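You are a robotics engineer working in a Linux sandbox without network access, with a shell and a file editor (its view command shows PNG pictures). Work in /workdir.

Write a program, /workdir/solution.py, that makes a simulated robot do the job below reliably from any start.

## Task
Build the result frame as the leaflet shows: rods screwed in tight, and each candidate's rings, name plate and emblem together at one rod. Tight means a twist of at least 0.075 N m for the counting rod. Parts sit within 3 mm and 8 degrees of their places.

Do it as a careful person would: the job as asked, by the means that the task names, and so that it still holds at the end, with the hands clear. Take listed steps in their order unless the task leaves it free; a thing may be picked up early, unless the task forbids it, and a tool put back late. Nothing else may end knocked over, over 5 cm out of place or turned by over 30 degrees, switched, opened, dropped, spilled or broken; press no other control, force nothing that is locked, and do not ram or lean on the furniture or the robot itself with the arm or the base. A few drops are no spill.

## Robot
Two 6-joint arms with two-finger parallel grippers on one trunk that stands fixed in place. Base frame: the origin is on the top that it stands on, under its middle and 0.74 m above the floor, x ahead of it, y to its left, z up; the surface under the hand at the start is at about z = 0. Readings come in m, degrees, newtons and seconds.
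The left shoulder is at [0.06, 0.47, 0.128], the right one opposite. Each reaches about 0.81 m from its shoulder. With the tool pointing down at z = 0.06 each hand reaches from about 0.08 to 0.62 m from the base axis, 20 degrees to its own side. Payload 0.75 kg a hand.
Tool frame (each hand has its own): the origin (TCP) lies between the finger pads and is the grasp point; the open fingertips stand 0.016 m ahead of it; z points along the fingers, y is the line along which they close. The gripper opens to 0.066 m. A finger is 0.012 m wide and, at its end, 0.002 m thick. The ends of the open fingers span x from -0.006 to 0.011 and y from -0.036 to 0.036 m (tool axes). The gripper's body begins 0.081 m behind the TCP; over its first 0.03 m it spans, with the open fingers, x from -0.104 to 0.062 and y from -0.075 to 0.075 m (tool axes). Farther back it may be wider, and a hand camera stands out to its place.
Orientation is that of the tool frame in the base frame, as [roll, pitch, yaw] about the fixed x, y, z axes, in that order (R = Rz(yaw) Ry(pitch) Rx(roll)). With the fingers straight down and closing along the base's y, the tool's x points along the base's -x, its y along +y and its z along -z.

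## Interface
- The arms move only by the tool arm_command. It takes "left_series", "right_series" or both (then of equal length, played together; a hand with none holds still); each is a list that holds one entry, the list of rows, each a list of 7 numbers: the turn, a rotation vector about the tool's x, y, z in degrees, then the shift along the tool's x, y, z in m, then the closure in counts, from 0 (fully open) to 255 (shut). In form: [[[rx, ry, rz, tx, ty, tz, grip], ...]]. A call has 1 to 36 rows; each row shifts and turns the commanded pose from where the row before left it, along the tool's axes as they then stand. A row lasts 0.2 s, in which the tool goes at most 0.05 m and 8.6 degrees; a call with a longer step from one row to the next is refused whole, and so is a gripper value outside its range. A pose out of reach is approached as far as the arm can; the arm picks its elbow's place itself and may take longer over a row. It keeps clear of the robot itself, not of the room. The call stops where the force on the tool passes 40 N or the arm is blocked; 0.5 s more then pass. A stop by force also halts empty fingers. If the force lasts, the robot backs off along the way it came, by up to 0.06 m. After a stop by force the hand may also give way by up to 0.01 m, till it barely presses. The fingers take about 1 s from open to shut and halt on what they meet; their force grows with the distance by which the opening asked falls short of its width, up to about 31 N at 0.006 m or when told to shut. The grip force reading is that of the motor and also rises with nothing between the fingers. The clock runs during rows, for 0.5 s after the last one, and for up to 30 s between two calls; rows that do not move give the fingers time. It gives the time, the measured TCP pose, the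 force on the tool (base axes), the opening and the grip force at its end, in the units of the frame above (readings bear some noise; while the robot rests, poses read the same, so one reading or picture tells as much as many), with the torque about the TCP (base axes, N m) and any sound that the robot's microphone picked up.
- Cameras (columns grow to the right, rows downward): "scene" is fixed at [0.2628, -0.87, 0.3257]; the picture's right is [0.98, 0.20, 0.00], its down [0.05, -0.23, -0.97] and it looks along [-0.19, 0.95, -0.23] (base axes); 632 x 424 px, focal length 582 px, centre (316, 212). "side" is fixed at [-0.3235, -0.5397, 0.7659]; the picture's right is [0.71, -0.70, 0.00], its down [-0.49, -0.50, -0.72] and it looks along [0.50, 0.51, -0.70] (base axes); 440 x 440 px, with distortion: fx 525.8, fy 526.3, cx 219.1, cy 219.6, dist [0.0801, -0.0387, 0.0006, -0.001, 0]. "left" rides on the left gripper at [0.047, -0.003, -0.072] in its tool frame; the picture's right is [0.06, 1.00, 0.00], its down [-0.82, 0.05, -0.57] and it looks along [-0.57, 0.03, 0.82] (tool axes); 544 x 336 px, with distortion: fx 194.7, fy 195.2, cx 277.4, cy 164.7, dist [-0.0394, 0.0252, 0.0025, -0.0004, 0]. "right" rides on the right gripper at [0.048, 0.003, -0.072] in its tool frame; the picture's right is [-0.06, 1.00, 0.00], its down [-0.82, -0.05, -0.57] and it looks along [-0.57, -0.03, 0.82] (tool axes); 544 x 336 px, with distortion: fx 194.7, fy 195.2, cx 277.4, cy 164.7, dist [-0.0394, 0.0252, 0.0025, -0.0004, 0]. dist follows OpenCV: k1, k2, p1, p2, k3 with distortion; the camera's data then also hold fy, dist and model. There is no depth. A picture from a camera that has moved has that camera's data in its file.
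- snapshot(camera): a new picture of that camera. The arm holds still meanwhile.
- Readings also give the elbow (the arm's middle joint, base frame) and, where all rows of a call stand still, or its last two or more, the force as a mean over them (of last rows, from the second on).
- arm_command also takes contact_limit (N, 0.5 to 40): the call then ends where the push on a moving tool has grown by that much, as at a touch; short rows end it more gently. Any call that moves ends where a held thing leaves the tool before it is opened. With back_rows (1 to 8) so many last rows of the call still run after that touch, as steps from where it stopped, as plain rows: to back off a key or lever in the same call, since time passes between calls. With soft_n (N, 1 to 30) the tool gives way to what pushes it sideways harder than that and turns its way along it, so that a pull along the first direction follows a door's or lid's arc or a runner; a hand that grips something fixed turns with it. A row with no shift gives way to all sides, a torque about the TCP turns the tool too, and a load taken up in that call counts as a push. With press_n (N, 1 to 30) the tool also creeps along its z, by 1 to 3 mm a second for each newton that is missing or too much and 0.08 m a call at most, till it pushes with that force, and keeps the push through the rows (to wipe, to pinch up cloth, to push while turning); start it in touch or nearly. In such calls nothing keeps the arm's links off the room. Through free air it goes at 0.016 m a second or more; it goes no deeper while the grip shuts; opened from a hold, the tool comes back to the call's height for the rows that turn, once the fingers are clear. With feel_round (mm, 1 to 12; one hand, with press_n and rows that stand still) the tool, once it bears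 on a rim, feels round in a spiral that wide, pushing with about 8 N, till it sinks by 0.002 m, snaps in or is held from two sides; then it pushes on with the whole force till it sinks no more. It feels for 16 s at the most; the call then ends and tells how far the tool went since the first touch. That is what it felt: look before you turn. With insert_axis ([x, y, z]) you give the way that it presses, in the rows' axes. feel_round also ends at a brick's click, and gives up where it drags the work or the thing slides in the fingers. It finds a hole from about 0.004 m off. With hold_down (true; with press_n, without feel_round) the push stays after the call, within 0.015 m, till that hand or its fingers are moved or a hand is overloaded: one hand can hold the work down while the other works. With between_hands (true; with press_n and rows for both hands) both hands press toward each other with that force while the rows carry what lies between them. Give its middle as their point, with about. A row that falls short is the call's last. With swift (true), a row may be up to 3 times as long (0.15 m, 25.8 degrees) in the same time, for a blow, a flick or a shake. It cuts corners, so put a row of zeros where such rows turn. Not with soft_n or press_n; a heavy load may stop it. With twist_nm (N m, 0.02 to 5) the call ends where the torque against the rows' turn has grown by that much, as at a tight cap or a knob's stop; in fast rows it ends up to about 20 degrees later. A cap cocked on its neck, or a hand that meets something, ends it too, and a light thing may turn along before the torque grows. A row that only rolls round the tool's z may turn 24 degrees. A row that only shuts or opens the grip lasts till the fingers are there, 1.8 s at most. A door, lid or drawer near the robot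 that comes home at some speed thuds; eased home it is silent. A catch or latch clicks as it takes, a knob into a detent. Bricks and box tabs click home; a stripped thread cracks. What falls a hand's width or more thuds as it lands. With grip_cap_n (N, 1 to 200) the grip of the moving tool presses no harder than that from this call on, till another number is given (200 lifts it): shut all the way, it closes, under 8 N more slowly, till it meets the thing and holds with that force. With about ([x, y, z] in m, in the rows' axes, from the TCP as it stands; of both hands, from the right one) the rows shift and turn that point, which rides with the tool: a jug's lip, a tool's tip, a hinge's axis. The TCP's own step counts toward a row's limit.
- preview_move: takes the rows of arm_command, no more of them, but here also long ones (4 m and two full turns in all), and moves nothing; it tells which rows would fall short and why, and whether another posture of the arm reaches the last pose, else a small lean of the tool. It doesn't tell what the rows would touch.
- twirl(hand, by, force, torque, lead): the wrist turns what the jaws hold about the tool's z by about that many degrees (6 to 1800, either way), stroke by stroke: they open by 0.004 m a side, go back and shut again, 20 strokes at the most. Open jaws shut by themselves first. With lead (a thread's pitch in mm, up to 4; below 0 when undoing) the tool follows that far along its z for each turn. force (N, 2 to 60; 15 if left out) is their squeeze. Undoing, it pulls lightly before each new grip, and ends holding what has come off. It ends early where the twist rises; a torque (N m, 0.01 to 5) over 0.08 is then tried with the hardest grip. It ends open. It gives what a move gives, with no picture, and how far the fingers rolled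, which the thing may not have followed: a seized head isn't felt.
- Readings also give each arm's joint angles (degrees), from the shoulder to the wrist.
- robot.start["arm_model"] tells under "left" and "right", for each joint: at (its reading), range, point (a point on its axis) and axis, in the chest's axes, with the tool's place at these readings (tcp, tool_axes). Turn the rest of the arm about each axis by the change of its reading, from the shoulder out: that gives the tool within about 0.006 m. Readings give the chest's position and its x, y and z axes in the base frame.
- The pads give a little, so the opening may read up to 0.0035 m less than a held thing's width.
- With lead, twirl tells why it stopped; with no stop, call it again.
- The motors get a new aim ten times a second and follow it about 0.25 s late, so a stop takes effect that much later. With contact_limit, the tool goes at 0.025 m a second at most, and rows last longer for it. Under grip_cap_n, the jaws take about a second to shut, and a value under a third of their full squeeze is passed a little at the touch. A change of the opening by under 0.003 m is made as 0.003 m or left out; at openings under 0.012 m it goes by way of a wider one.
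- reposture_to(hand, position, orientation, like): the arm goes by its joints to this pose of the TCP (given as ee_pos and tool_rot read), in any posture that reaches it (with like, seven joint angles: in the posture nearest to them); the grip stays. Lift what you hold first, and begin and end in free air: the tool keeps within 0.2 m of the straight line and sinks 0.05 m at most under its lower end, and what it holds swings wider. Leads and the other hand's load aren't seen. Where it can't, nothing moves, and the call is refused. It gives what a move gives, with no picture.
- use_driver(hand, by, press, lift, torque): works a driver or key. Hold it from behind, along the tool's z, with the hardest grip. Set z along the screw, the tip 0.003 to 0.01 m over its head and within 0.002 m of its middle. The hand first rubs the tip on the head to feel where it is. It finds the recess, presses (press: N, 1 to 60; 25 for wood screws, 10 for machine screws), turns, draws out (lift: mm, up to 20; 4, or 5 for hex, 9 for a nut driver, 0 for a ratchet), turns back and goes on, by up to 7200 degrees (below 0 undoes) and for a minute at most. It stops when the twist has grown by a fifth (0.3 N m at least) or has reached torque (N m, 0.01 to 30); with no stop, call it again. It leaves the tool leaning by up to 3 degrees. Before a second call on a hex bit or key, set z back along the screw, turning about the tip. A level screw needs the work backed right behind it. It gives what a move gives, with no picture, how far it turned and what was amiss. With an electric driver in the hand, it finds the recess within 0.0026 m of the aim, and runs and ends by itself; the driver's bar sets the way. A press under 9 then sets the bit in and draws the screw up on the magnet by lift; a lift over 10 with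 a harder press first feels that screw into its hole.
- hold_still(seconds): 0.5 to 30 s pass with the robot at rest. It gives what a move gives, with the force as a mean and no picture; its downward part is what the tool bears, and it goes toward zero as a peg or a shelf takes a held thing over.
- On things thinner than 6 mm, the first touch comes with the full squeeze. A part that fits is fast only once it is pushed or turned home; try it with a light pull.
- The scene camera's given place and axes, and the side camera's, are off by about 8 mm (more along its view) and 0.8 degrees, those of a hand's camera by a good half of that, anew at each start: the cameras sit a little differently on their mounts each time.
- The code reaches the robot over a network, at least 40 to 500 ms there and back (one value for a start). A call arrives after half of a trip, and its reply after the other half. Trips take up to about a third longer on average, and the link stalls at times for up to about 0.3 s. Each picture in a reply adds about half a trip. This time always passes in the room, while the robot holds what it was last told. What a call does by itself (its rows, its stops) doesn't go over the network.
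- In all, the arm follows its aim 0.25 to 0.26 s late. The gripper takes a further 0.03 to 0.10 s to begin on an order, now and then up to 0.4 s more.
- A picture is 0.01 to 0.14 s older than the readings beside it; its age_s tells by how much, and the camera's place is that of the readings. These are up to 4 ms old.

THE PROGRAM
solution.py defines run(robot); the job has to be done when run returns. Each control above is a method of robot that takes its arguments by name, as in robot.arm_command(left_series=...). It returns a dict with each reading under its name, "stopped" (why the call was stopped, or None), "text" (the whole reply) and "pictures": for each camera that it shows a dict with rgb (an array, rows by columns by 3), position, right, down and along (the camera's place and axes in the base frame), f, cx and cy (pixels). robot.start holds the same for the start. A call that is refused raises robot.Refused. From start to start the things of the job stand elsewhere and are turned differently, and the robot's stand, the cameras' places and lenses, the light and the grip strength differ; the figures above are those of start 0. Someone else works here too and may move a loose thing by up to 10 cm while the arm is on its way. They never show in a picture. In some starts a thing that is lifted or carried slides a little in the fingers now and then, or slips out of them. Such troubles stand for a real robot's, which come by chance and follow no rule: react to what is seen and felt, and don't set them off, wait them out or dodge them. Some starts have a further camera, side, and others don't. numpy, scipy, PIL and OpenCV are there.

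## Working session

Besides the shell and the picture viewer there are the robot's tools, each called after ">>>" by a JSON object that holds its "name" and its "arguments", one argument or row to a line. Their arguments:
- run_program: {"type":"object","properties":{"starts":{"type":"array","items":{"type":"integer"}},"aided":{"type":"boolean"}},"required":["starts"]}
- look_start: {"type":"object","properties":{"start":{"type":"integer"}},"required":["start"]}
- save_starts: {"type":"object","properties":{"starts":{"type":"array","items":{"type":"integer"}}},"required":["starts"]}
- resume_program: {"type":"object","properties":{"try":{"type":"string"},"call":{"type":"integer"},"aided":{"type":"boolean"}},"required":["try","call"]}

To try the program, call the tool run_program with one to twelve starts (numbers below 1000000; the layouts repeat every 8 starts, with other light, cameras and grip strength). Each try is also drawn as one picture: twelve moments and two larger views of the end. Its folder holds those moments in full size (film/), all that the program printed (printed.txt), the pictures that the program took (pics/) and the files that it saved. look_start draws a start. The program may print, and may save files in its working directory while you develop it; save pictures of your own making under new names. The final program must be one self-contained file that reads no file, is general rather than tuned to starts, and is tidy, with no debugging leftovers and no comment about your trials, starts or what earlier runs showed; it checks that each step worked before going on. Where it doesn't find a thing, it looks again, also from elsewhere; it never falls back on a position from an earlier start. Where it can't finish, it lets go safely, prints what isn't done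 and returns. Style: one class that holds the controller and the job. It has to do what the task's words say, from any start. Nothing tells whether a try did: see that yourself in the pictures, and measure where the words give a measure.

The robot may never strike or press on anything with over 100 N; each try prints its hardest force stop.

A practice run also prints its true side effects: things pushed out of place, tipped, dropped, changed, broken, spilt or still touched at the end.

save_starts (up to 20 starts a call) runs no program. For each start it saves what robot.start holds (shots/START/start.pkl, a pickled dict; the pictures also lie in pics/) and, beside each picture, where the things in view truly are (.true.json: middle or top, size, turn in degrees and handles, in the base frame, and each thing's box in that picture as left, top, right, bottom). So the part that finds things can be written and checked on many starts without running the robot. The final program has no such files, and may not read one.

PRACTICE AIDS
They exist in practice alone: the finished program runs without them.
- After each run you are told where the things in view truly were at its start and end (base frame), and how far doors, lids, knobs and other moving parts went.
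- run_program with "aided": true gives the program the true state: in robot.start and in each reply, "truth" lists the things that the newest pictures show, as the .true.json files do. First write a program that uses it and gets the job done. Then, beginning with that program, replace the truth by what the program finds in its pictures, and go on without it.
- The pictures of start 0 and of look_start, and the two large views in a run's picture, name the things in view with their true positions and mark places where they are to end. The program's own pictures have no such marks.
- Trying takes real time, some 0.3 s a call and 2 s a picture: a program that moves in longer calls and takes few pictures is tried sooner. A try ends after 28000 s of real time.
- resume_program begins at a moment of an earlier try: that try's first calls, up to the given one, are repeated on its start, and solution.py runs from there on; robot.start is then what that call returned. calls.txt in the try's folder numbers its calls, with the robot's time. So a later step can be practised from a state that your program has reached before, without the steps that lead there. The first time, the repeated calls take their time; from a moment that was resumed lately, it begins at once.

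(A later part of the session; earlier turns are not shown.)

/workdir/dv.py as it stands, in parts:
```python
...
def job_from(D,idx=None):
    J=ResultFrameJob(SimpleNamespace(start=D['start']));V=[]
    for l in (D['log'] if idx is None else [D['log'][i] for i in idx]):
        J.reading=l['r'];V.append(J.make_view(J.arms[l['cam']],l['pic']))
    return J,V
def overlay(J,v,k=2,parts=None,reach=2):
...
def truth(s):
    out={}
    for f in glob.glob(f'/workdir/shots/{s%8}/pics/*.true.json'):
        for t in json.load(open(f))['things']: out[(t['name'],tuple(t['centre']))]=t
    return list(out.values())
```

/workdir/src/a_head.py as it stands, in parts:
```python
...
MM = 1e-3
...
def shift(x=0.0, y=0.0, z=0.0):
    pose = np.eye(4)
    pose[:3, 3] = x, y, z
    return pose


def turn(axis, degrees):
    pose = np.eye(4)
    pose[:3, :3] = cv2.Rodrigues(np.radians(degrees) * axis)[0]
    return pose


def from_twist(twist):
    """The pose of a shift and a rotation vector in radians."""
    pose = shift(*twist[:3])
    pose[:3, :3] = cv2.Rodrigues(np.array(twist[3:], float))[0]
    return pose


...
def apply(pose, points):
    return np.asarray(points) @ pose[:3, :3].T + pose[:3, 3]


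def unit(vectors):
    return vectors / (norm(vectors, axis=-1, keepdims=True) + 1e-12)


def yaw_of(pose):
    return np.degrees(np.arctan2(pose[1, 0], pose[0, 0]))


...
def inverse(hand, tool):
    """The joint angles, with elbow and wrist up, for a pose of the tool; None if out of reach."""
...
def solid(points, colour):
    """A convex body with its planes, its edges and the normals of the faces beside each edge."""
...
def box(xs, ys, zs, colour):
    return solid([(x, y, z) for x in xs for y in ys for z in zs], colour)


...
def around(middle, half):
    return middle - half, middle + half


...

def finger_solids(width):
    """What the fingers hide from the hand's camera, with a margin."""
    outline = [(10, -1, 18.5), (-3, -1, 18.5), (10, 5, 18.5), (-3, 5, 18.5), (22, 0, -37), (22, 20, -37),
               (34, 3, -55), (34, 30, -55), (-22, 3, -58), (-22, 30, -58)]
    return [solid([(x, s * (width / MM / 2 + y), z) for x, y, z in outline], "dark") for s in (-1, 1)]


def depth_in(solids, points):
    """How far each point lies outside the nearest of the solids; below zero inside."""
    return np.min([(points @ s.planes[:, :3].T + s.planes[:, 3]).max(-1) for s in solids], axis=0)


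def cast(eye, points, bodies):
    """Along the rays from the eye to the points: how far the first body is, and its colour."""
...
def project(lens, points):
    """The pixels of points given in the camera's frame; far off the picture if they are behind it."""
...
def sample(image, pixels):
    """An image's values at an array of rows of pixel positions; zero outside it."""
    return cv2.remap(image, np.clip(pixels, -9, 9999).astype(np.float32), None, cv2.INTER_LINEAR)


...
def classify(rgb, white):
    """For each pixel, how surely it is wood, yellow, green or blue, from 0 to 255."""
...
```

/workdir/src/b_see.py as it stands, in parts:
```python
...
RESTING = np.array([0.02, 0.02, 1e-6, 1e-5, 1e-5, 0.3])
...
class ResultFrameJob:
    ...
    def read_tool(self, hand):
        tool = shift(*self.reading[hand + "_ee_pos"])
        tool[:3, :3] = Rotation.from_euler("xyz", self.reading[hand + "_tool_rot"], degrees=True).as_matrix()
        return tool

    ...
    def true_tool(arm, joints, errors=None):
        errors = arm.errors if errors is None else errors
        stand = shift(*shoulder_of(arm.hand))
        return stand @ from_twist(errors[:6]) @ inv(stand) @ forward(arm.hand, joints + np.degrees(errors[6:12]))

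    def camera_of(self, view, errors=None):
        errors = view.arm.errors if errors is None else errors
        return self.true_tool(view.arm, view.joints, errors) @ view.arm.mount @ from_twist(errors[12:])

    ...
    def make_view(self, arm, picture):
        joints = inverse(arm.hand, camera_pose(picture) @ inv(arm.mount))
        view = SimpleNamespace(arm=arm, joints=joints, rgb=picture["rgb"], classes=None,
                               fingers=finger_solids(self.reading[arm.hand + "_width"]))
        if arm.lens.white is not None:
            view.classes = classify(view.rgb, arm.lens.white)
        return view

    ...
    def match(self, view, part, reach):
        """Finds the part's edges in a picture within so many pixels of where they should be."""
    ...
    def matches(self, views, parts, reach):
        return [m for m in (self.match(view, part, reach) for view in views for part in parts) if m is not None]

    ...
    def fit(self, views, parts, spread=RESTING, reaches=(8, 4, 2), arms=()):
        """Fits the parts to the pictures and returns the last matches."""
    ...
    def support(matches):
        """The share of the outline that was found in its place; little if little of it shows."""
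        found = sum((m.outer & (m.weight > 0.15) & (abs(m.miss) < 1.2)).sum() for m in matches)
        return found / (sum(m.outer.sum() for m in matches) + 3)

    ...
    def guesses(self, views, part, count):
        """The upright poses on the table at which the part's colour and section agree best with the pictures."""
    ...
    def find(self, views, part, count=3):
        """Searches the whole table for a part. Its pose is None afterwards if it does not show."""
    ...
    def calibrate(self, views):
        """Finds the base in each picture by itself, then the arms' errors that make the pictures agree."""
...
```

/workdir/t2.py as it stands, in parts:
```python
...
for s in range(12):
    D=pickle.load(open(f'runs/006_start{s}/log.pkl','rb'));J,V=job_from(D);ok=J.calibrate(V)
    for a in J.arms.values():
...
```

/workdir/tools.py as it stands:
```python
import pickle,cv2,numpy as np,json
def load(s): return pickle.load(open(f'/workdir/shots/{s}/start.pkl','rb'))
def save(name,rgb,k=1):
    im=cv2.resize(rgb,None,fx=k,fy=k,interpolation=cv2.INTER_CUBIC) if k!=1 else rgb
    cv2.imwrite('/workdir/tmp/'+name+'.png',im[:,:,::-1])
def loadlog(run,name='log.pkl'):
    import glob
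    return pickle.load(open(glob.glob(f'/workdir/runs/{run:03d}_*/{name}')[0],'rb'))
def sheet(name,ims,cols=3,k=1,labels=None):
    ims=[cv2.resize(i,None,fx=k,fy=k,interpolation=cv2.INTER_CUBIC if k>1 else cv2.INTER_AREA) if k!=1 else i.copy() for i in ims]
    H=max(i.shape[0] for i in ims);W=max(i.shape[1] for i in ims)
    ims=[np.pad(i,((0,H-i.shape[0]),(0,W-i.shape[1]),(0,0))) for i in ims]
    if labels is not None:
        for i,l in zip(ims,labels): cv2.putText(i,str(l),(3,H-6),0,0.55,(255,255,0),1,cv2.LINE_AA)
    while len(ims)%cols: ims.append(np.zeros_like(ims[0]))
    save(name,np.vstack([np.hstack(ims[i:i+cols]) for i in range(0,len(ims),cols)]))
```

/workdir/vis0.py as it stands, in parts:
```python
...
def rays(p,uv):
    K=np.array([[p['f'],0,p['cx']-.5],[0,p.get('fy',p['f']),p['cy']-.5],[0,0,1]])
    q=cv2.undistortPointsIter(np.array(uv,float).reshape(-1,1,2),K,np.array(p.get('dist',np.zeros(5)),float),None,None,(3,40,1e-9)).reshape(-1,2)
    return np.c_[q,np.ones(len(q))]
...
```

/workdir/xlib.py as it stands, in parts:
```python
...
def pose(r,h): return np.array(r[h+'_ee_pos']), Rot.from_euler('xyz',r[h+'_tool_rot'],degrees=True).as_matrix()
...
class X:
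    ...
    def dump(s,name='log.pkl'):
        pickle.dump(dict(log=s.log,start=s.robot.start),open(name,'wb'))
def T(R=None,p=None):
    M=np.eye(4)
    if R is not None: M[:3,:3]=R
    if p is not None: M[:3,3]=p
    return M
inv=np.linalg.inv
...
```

View /workdir/tmp/a.png

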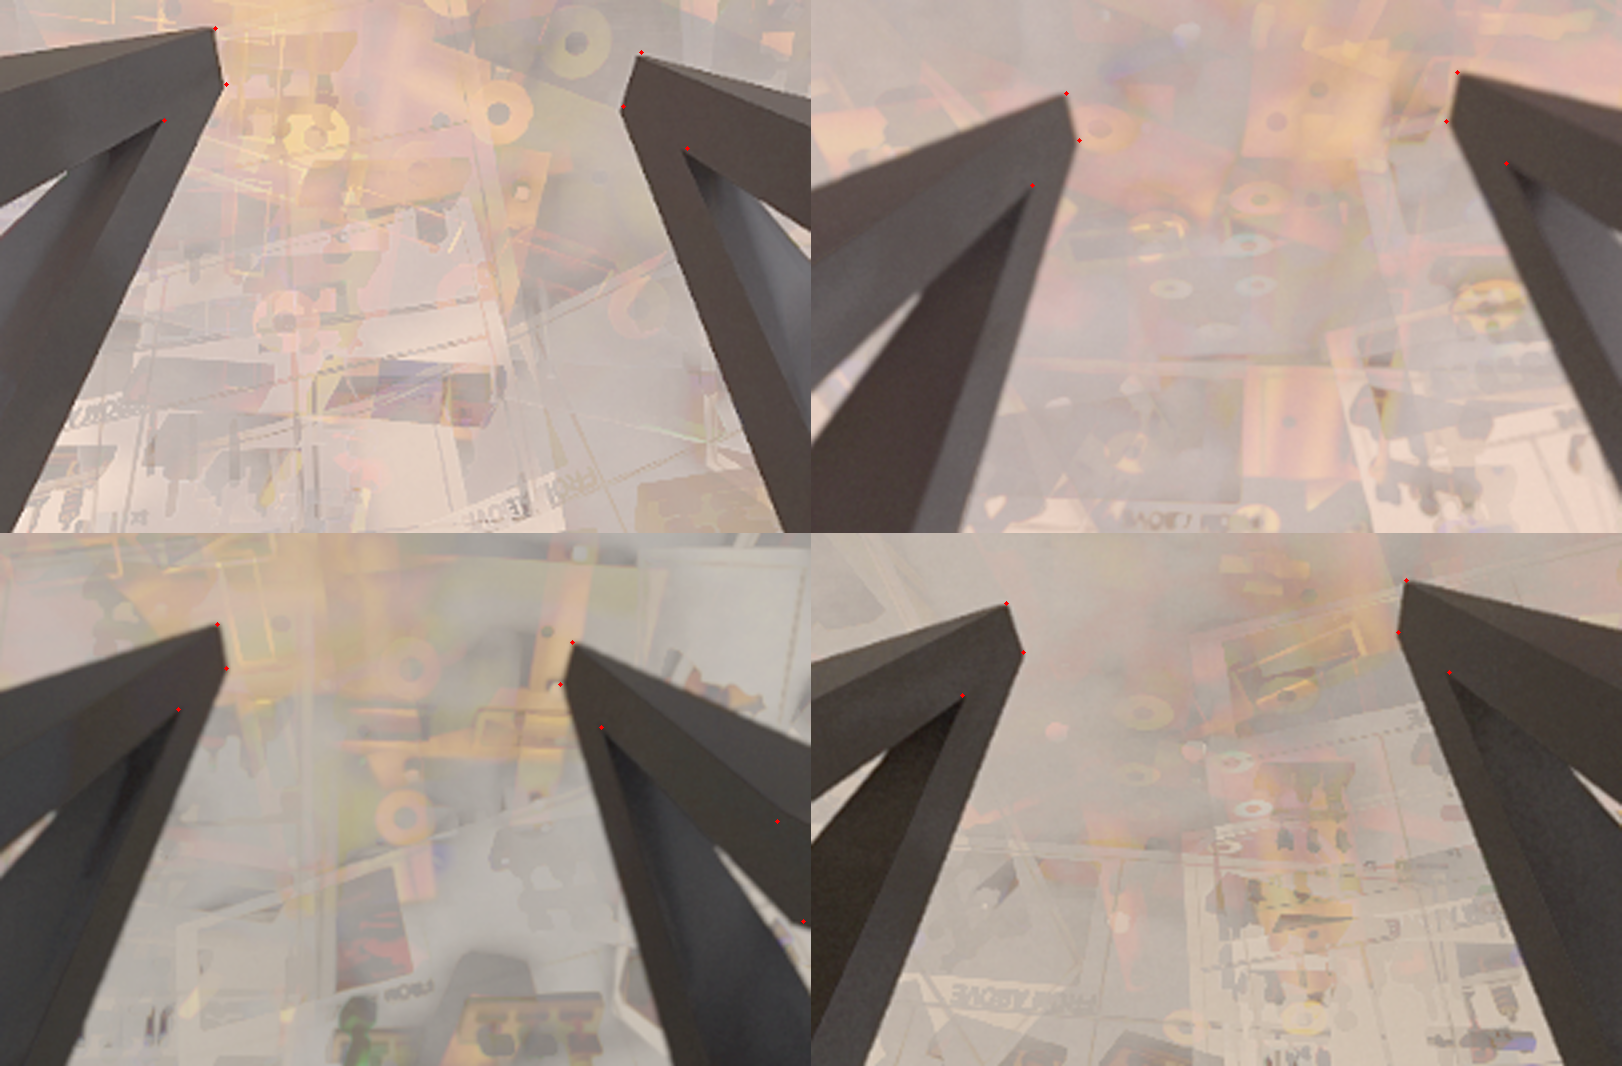

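```bash
cd /workdir && cat > t3.py <<'E'
from dv import *
from scipy.optimize import least_squares
out=pickle.load(open('tmp/fing.pkl','rb'))
def pts(p):
    A,B=p[0:3],p[3:6];U=np.r_[p[6:8],-22];I=np.r_[p[8:10],-45];A2=np.r_[p[10:12],16.6]
    seg=[(A2,U,np.linspace(.08,1,25)),(A,B,np.linspace(.2,.8,6)),(B,I,np.linspace(.05,1,25))]
    P=np.concatenate([a+t[:,None]*(b-a) for a,b,t in seg]);Tn=np.concatenate([np.tile(b-a,(len(t),1)) for a,b,t in seg])
    return P,Tn
def proj_(o,p,m):
    P,Tn=pts(p);W=o[6]*500;M=inv(o[3]@from_twist(m));f=lambda P:project(o[2],apply(M,np.concatenate([(P+[0,W,0])*[1,s,1] for s in(-1,1)])*MM))
    a=f(P);t=unit(f(P+Tn*1e-3)-a);return a,t[:,::-1]*[1,-1]
p=np.array([8.1,.4,16.6,-1.2,.4,16.6,21,13,-22,.4,8.1,1.5]);p0=p.copy();ms=np.array([o[4][12:] for o in out]);m0=ms.copy()
for R in(25,12,5,3,2):
    obs=[]
    for o,m in zip(out,ms):
        a,n=proj_(o,p,m);st=np.arange(-R,R+.1,.25);g=cv2.GaussianBlur(o[5].astype('f4').mean(2),(0,0),.7)
        pr=sample(g,a[:,None]+st[None,:,None]*n[:,None]);d=abs(pr[:,4:]-pr[:,:-4]);w=np.maximum(d-.6*d.max(1,keepdims=True),0)
        off=(w*st[2:-2]).sum(1)/(w.sum(1)+1e-9);ok=(a>R).all(1)&(a<o[2].size-R).all(1)&(d.max(1)>10);obs.append((a+off[:,None]*n,n,ok))
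    def res(x):
        p=x[:12];M=x[12:].reshape(-1,6)
        return np.r_[np.concatenate([((proj_(o,p,m)[0]-f)*n).sum(1)*ok for o,m,(f,n,ok) in zip(out,M,obs)]),((M-m0)/[.0007,.0007,.001,.004,.004,.004]).ravel()*.5,(p-p0)*.02]
    r=least_squares(res,np.r_[p,ms.ravel()],loss='soft_l1',f_scale=R/4,x_scale='jac',max_nfev=8);p=r.x[:12];ms=r.x[12:].reshape(-1,6)
    print(R,p.round(2),np.median(abs(r.fun[:24*112])))
d=(ms-m0)*1e3;print(d.mean(0),d.std(0));print(ms.mean(0)*1e3,ms.std(0)*1e3)
E
python t3.py
```

```text
25 [ 20.14   0.6   17.49  -1.26  -0.17  15.7   16.71  17.59 -22.28   5.21   8.5    0.55] 0.07219594383826033
12 [ 42.48   0.1   15.64  -1.54   0.08  16.33  15.89  18.95 -23.02   5.79   8.12   2.2 ] 0.061152321817546984
5 [  4.85   1.     7.26  -0.77  -0.14  18.53  15.59  19.93 -23.44   6.02   7.82   3.16] 0.05316445668927339
3 [  7.13 -20.31  11.38  -1.06  -0.14  16.65  15.59  19.97 -23.42   6.01   7.84   3.16] 0.05232904802853623
2 [  7.58  -8.97   0.09  -1.11  -0.14  16.47  15.59  20.02 -23.39   6.     7.84   3.17] 0.04949026747001401
[ 0.033 -0.01  -0.003  0.055  0.25  -0.892] [0.36  0.424 0.409 1.32  2.636 3.285]
[-1.898  0.365  1.364  1.302  0.296 -0.826] [2.891 2.851 5.724 6.23  4.289 3.755]
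```

```bash
cd /workdir && python -c "
from tools import *
D=loadlog(4);L=D['log'][41:]
for l in L: print(l['tag'],l['cam'],l['r']['left_ee_pos'],l['r']['left_tool_rot'],l['r']['right_ee_pos'],l['r']['right_tool_rot'],l['r']['left_width'],l['r']['right_width'])
sheet('a',[l['pic']['rgb'] for l in L[:4]],2,1.3)
"
```

```text
g0 right [0.221, 0.0628, 0.2518] [179.7, 0.0, 90.2] [0.2203, -0.1222, 0.2721] [-179.1, 60.3, -89.4] 0.0661 0.0661
g1 right [0.2205, 0.0628, 0.2516] [179.9, 0.3, 179.8] [0.2201, -0.1214, 0.2717] [-179.1, 60.4, -89.3] 0.0661 0.0661
g2 right [0.2193, 0.0618, 0.2517] [-180.0, 0.2, 179.8] [0.2201, -0.1214, 0.2717] [-179.1, 60.4, -89.3] 0.0 0.0661
g2 left [0.2193, 0.0618, 0.2517] [-180.0, 0.2, 179.8] [0.2201, -0.1214, 0.2717] [-179.1, 60.4, -89.3] 0.0 0.0661
g3 right [0.2199, 0.0618, 0.2518] [179.5, 0.1, 90.5] [0.2201, -0.1213, 0.2717] [-179.1, 60.4, -89.3] 0.0 0.0661
g200 left [0.2203, 0.0608, 0.2514] [179.4, 0.3, 90.4] [0.2201, -0.1214, 0.2717] [-179.1, 60.4, -89.3] 0.014 0.0661
g128 left [0.2198, 0.0604, 0.2514] [179.5, 0.4, 90.4] [0.2201, -0.1214, 0.2717] [-179.1, 60.4, -89.3] 0.0329 0.0661
g64 left [0.2207, 0.0602, 0.2512] [179.3, 0.5, 90.4] [0.2201, -0.1214, 0.2717] [-179.1, 60.4, -89.3] 0.049 0.0661
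```

View /workdir/tmp/a.png

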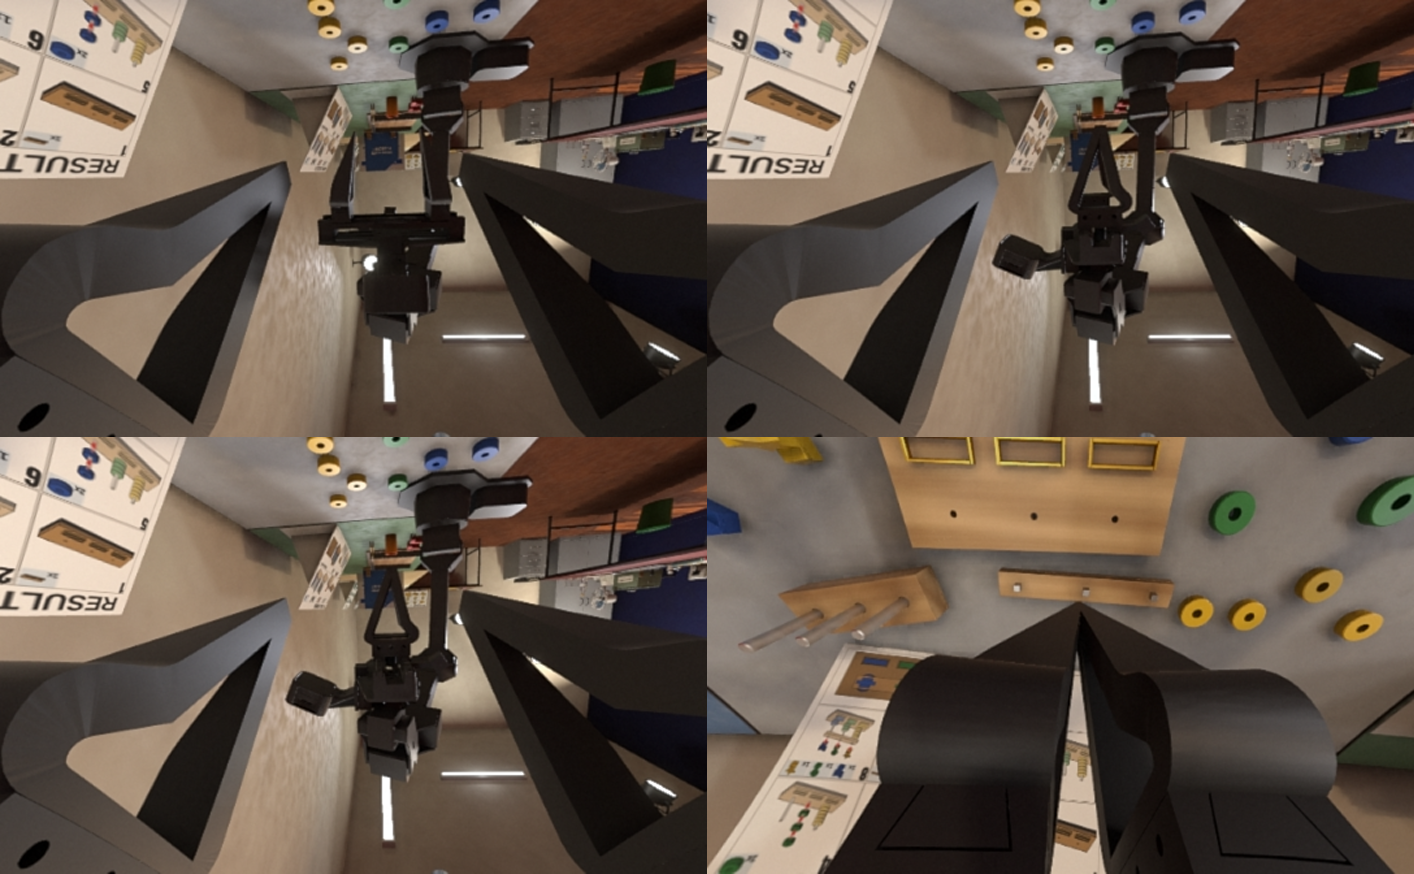

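```bash
cd /workdir && python - <<'E'
import re
s=open('src/a_head.py').read()
a=s.index('def finger_solids');b=s.index('def depth_in')
s=s[:a]+'''def finger_solids(width, margin=0.0):
    """The fingers in the tool's frame, each as a pointed front and a root."""
    sections = [(16.5, -2, 8.5, 0, 3), (-22, -16, 17, 2, 21), (-42, -24, 25, 3, 26), (-53, -28, 33, 3, 26),
                (-81, -25, 25, 3, 26)]
    rings = [[(x, y, z + margin) for x in (back - margin, front + margin) for y in (inner - margin, outer + margin)]
             for z, back, front, inner, outer in sections]
    return [solid([(x, s * (width / MM / 2 + y), z) for x, y, z in sum(piece, [])], "dark")
            for s in (-1, 1) for piece in (rings[:3], rings[2:])]


def body_solids():
    """The gripper behind its fingers: the rail, the cameras on both sides, the wrist."""
    return [box(around(0, 26), around(0, 75), (-111, -81), "dark"), box((-104, -26), around(0, 24), (-140, -81), "dark"),
            box((26, 62), around(0, 20), (-111, -66), "dark"), box(around(0, 36), around(0, 36), (-200, -111), "dark")]


'''+s[b:]
open('src/a_head.py','w').write(s)
s=open('src/b_see.py').read()
s=s.replace('finger_solids(self.reading[arm.hand + "_width"])','finger_solids(self.reading[arm.hand + "_width"], 1.2)')
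open('src/b_see.py','w').write(s)
E
cat > t4.py <<'E'
from dv import *
D=loadlog(4);J,V=job_from(D);print(J.calibrate(V[:41:2]))
for v in V: v.classes=classify(v.rgb,v.arm.lens.white)
print(J.support(J.fit(V[:41],[J.base],RESTING,(3,2,2),list(J.arms.values()))))
pickle.dump((J.base.pose,{h:(a.errors,a.lens.white) for h,a in J.arms.items()}),open('tmp/cal4.pkl','wb'))
ims=[]
for i in(41,42,43):
    v=V[i];J.reading=D['log'][i]['r'];k=5;im=cv2.resize((255*(v.rgb/255.)**.6).astype('u1'),None,fx=k,fy=k,interpolation=cv2.INTER_CUBIC)
    M=inv(J.camera_of(v))@J.true_tool(J.arms['left'],inverse('left',J.read_tool('left')))
    for s in finger_solids(J.reading['left_width']+1e-4)+body_solids():
        for a,b in project(v.arm.lens,apply(M,s.ends)): cv2.line(im,tuple(((a+.5)*k).astype(int)),tuple(((b+.5)*k).astype(int)),(0,255,255),1,cv2.LINE_AA)
    ims.append(im[85*k:270*k,210*k:370*k])
ims=ims[:2]
for i in(44,46):
    v=V[i];c=J.camera_of(v);f,_=cast(c[:3,3],apply(c,v.arm.lens.rays.reshape(-1,3)),[(J.true_tool(v.arm,v.joints),v.fingers)])
    m=cv2.resize(np.isfinite(f).reshape(84,136).astype('f4'),(544,336))>.5;im=v.rgb.copy();im[m,0]=120;ims.append(cv2.resize(im,None,fx=1.47,fy=1.47))
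save('a',np.vstack([np.hstack(ims[:2]),np.hstack(ims[2:])[:,:1600]]))
E
python t4.py
cat > t5.py <<'E'
from dv import *
for s in map(int,sys.argv[1:]):
    D=pickle.load(open(f'runs/006_start{s}/log.pkl','rb'));t=time.time();J,V=job_from(D);ok=J.calibrate(V);t1=time.time()-t
    order=[J.rack,J.bar,*J.plates,*J.emblems,*sum(J.rings,[])];o=[]
    for p in order:
        f=J.find(V,p);o.append(f'{p.colour[0]}{p.kind}:'+(f'{J.support(J.matches(V,[p],2)):.2f}' if f else 'NO'))
    t2=time.time()-t
    J.fit(V,[p for p in J.parts if p.pose is not None],RESTING,(3,2),list(J.arms.values()))
    print(s,np.round([t1,t2,time.time()-t],1),' '.join(o))
    E=[]
    for t in truth(s):
        p=min([p for p in J.parts if p.pose is not None],key=lambda p:norm(p.pose[:2,3]-t['centre'][:2]));E.append([*p.pose[:2,3],*t['centre'][:2]])
    E=np.array(E);a,b=E[:,:2]-E[:,:2].mean(0),E[:,2:]-E[:,2:].mean(0);u,_,vt=np.linalg.svd(a.T@b);r=a@u@vt-b
    print('   n',len(E),'max resid',(norm(r,axis=1).max()*1e3).round(1),'scale',((a@u@vt*b).sum()/(b*b).sum()).round(4),[(p.kind,p.pose[:2,3].round(3),round(yaw_of(p.pose))) for p in(J.rack,J.bar,J.emblems[2]) if p.pose is not None])
E
python t5.py 0 1 2 3
```

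```text
True
0.7904773184886889
0 [ 5.  15.2 16.2] wrack:0.94 wbar:0.92 yplate:0.90 gplate:0.96 bplate:0.89 ystar:NO gtree:0.95 bbook:0.78 yring:0.95 yring:0.93 yring:0.95 yring:0.88 yring:0.94 gring:0.98 gring:0.98 gring:0.94 bring:0.98 bring:0.97
   n 16 max resid 66.9 scale 1.0126 [('rack', array([ 0.319, -0.207]), 11), ('bar', array([0.288, 0.077]), -1), ('book', array([ 0.232, -0.346]), -27)]
1 [ 4.7 15.6 16.6] wrack:0.91 wbar:0.88 yplate:0.90 gplate:0.95 bplate:0.90 ystar:NO gtree:0.95 bbook:0.76 yring:0.97 yring:0.94 yring:0.95 yring:0.90 yring:0.96 gring:0.98 gring:0.98 gring:0.93 bring:0.98 bring:0.96
   n 16 max resid 87.2 scale 1.0157 [('rack', array([ 0.267, -0.256]), 5), ('bar', array([0.322, 0.039]), -3), ('book', array([ 0.104, -0.338]), 31)]
2 [ 4.6 15.6 16.7] wrack:0.90 wbar:0.87 yplate:0.85 gplate:0.96 bplate:0.89 ystar:NO gtree:0.93 bbook:0.75 yring:0.90 yring:0.87 yring:0.91 yring:0.94 yring:0.91 gring:0.95 gring:0.87 gring:0.82 bring:0.96 bring:0.97
   n 16 max resid 70.1 scale 0.99 [('rack', array([ 0.264, -0.302]), -24), ('bar', array([ 0.243, -0.013]), -5), ('book', array([ 0.112, -0.273]), 18)]
3 [ 4.8 15.6 16.6] wrack:0.89 wbar:0.90 yplate:0.95 gplate:0.93 bplate:0.92 ystar:NO gtree:0.93 bbook:0.91 yring:0.96 yring:0.96 yring:0.91 yring:0.90 yring:0.95 gring:0.98 gring:0.97 gring:0.95 bring:0.97 bring:0.95
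   n 16 max resid 58.5 scale 1.001 [('rack', array([ 0.259, -0.285]), -16), ('bar', array([0.298, 0.061]), -2), ('book', array([ 0.169, -0.356]), -11)]
```

View /workdir/tmp/a.png

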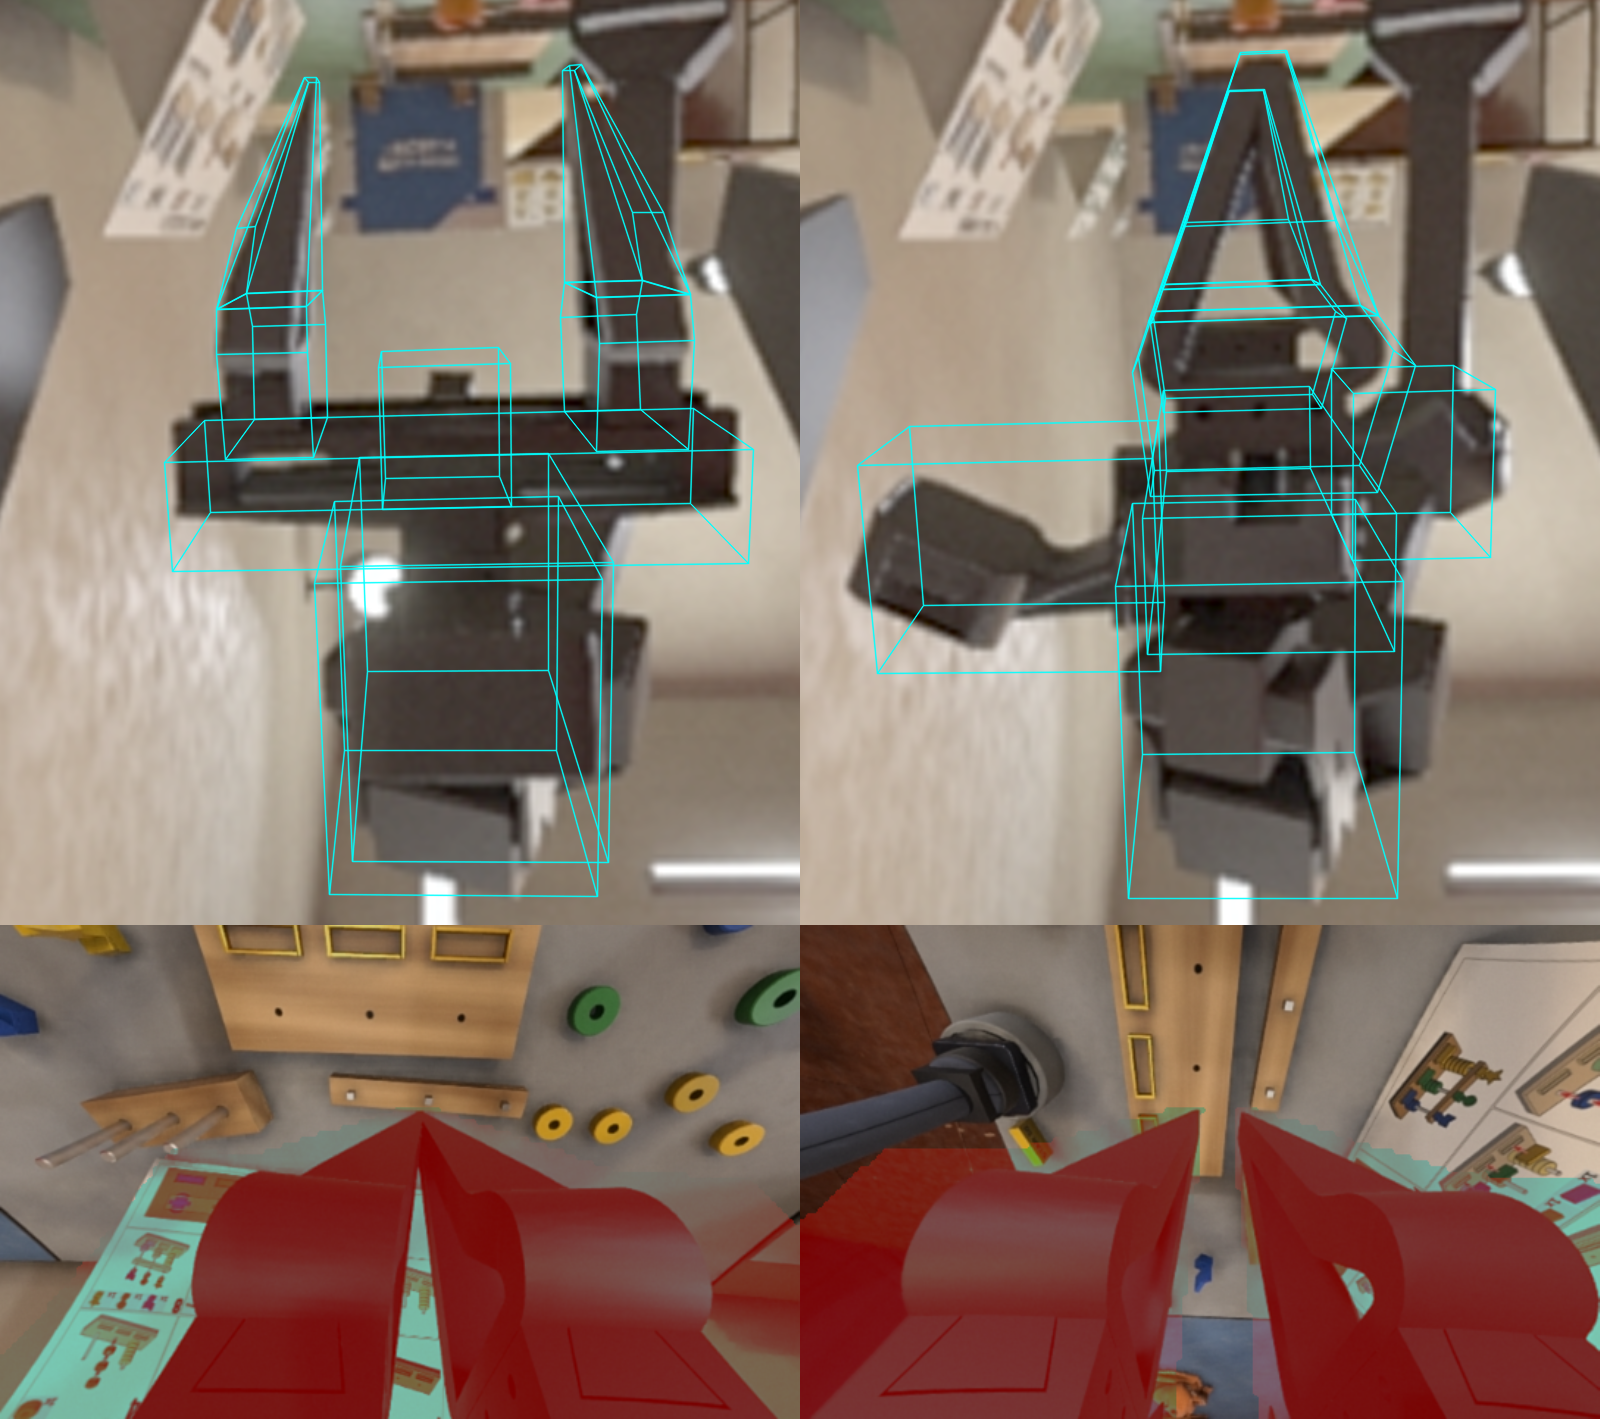

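```bash
cd /workdir && python - <<'E'
s=open('src/a_head.py').read()
s=s.replace('''[(16.5, -2, 8.5, 0, 3), (-22, -16, 17, 2, 21), (-42, -24, 25, 3, 26), (-53, -28, 33, 3, 26),
                (-81, -25, 25, 3, 26)]''','''[(16.5, -2, 8.5, 0, 3), (-22, -16, 16, 2, 17), (-40, -23, 22, 3, 22), (-52, -27, 32, 3, 22),
                (-78, -24, 24, 3, 22)]''')
s=s.replace('''    return [box(around(0, 26), around(0, 75), (-111, -81), "dark"), box((-104, -26), around(0, 24), (-140, -81), "dark"),
            box((26, 62), around(0, 20), (-111, -66), "dark"), box(around(0, 36), around(0, 36), (-200, -111), "dark")]''',
'''    return [box(xs, around(0, half), zs, "dark") for xs, half, zs in (
        ((-6, 6), 6, (-79, -71)), ((-26, 26), 75, (-105, -79)), ((-104, -26), 24, (-140, -85)),
        ((26, 62), 18, (-105, -68)), ((-36, 36), 40, (-200, -105)))]''')
open('src/a_head.py','w').write(s)
E
cat > t6.py <<'E'
from dv import *
import inspect
D=loadlog(4);J,V=job_from(D,range(41));J.base.pose,c=pickle.load(open('tmp/cal4.pkl','rb'))
for h,a in J.arms.items(): a.errors,a.lens.white=c[h]
for v in V: v.classes=classify(v.rgb,v.arm.lens.white)
if not os.path.exists('tmp/p4.pkl'):
    for p in [J.rack,J.bar,*J.plates,*J.emblems,*sum(J.rings,[])]: J.find(V[::2],p)
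    print(J.guesses(V[::2],J.emblems[0],3))
    J.emblems[0].pose=shift(.158,-.223)@turn(Z,12)
    J.fit(V,[p for p in J.parts if p.pose is not None],RESTING,(4,3,2),list(J.arms.values()))
    pickle.dump(([p.pose for p in J.parts],{h:a.errors for h,a in J.arms.items()}),open('tmp/p4.pkl','wb'))
P,e=pickle.load(open('tmp/p4.pkl','rb'))
for p,q in zip(J.parts,P): p.pose=q
for h in e: J.arms[h].errors=e[h]
def near(p,n):
    def d(v):
        pc=apply(inv(J.camera_of(v))@p.pose,[0,0,.03]);uv=project(v.arm.lens,pc);m=J.match(v,p,2)
        return 9 if m is None else -len(m.miss)
    return sorted(V,key=d)[:n]
def tune(p,par,n=14,rounds=(2,1,.5,.25),build=None):
    vs=near(p,n);build=build or BUILDERS[p.kind]
    def sc(par):
        p.solids=build(p.colour,**par);M=J.matches(vs,[p],3);return sum((m.weight*np.exp(-(m.miss/w)**2)).sum() for m in M)/sum(len(m.miss) for m in M)
    for st in rounds:
        w=max(.6,st);best=sc(par)
        for k in par:
            for sg in(1,-1):
                while True:
                    q={**par,k:par[k]+sg*st};s=sc(q)
                    if s<=best+1e-4:break
                    par,best=q,s
        sc(par);J.fit(vs,[p],RESTING,(2,))
    print(p.name,par,round(best,3));return par
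def crops(p,n=5,r=55,k=3):
    out=[]
    for v in near(p,n):
        uv=project(v.arm.lens,apply(inv(J.camera_of(v))@p.pose,[0,0,.03]));out.append(cv2.getRectSubPix(overlay(J,v,k,[p],3),(2*r*k,2*r*k),tuple(uv*k)))
    return out
if __name__=='__main__':
    f=dict(foot=12,high=16,stem=4,thick=8)
    tune(J.emblems[0],dict(mid=39,r=24,inner=10,**f));tune(J.emblems[1],dict(mid=44,r=18,**f));tune(J.emblems[2],dict(w=24,low=26,top=52,rise=6,**f))
    sheet('a',sum([crops(p) for p in J.emblems],[]),5)
E
time python t6.py
```

```text
[array([[ 0.866, -0.5  ,  0.   ,  0.16 ],
       [ 0.5  ,  0.866,  0.   , -0.221],
       [ 0.   ,  0.   ,  1.   ,  0.   ],
       [ 0.   ,  0.   ,  0.   ,  1.   ]]), array([[ 0.208,  0.978,  0.   ,  0.265],
       [-0.978,  0.208,  0.   ,  0.355],
       [ 0.   ,  0.   ,  1.   ,  0.   ],
       [ 0.   ,  0.   ,  0.   ,  1.   ]]), array([[ 0.208, -0.978,  0.   ,  0.313],
       [ 0.978,  0.208,  0.   ,  0.436],
       [ 0.   ,  0.   ,  1.   ,  0.   ],
       [ 0.   ,  0.   ,  0.   ,  1.   ]])]Traceback (most recent call last):
  File "/workdir/t6.py", line 41, in <module>
    tune(J.emblems[0],dict(mid=39,r=24,inner=10,**f));tune(J.emblems[1],dict(mid=44,r=18,**f));tune(J.emblems[2],dict(w=24,low=26,top=52,rise=6,**f))
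    ~~~~^^^^^^^^^^^^^^^^^^^^^^^^^^^^^^^^^^^^^^^^^^^^^
  File "/workdir/t6.py", line 29, in tune
    q={**par,k:par[k]+sg*st};s=sc(q)
                               ~~^^^
  File "/workdir/t6.py", line 23, in sc
    p.solids=build(p.colour,**par);M=J.matches(vs,[p],3);return sum((m.weight*np.exp(-(m.miss/w)**2)).sum() for m in M)/sum(len(m.miss) for m in M)
             ~~~~~^^^^^^^^^^^^^^^^
  File "<string>", line 206, in star_solids
  File "<string>", line 200, in emblem_foot
  File "<string>", line 130, in box
  File "<string>", line 117, in solid
  File "scipy/spatial/_qhull.pyx", line 2492, in scipy.spatial._qhull.ConvexHull.__init__
  File "scipy/spatial/_qhull.pyx", line 356, in scipy.spatial._qhull._Qhull.__init__
scipy.spatial._qhull.QhullError: QH6013 qhull input error: input is less than 3-dimensional since all points have the same x coordinate    0

While executing:  | qhull i Qt
Options selected for Qhull 2020.2.r 2020/08/31:
  run-id 99015425  incidence  Qtriangulate  _pre-merge  _zero-centrum
  _max-width 0.014  Error-roundoff 2.9e-17  _one-merge 2e-16
  _near-inside 1e-15  Visible-distance 5.7e-17  U-max-coplanar 5.7e-17
  Width-outside 1.1e-16  _wide-facet 3.4e-16  _maxoutside 2.3e-16


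real	0m21.418s
user	0m21.219s
sys	0m0.276s
```

View /workdir/tmp/a.png

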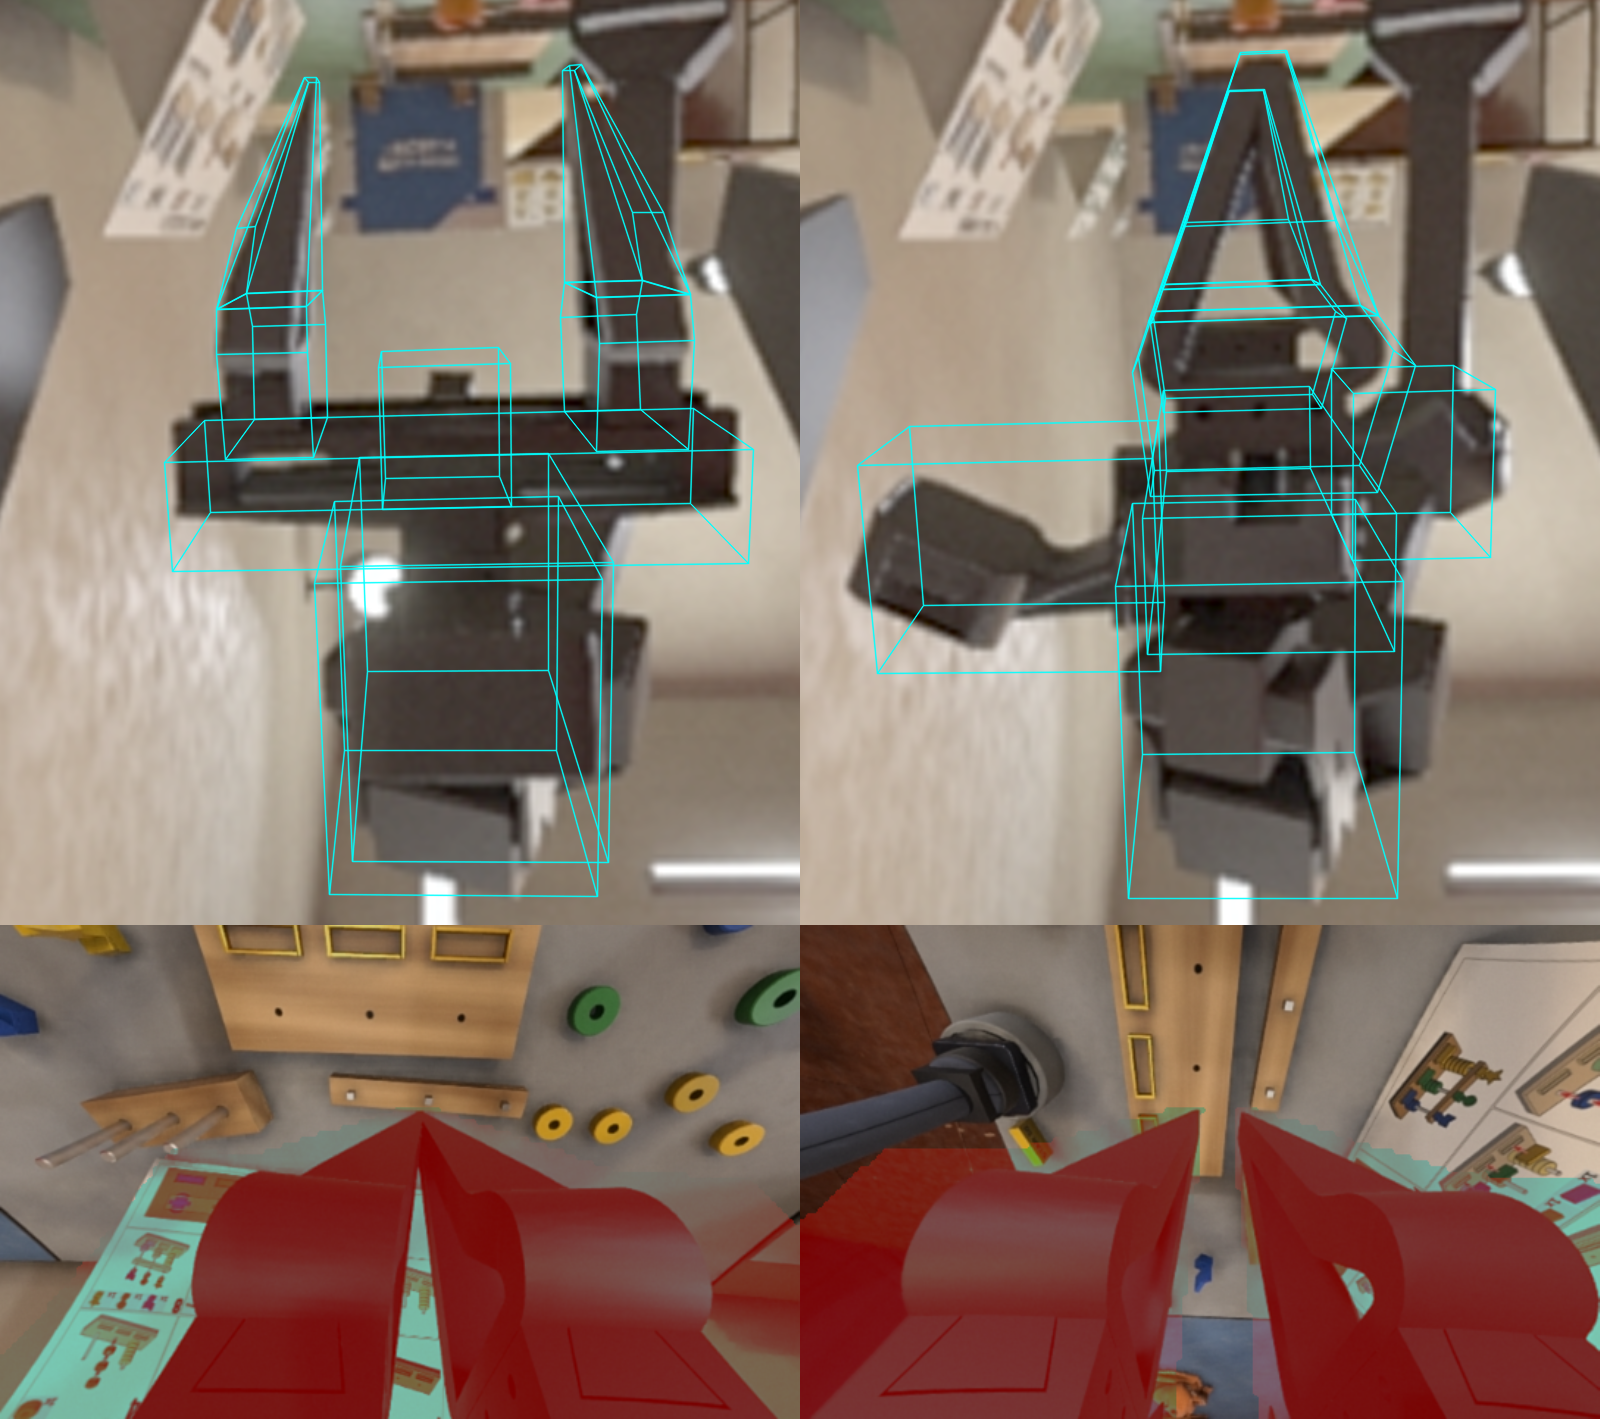

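```bash
cd /workdir && python - <<'E'
s=open('t6.py').read()
s=s.replace("q={**par,k:par[k]+sg*st};s=sc(q)","q={**par,k:par[k]+sg*st};s=sc(q) if abs(q[k]-p0[k])<max(3,.25*abs(p0[k])) else 0").replace("vs=near(p,n);build","p0=dict(par);vs=near(p,n);build")
s=s.replace("f=dict(foot=12,high=16,stem=4,thick=8)","f=dict(foot=12,high=16,thick=8)").replace("crops(p) for","crops(p,4,50,3) for").replace("[]),5)","[]),4)")
open('t6.py','w').write(s)
E
time python t6.py
```

```text
yellow star {'mid': 39, 'r': 24, 'inner': 10.75, 'foot': 12, 'high': 17.5, 'thick': 8.25} 0.457
green tree {'mid': 44.75, 'r': 17.25, 'foot': 12, 'high': 18.25, 'thick': 8} 0.568
blue book {'w': 21.5, 'low': 22.0, 'top': 49, 'rise': 7, 'foot': 12, 'high': 18, 'thick': 8} 0.504
real	0m5.575s
user	0m5.459s
sys	0m0.136s
```

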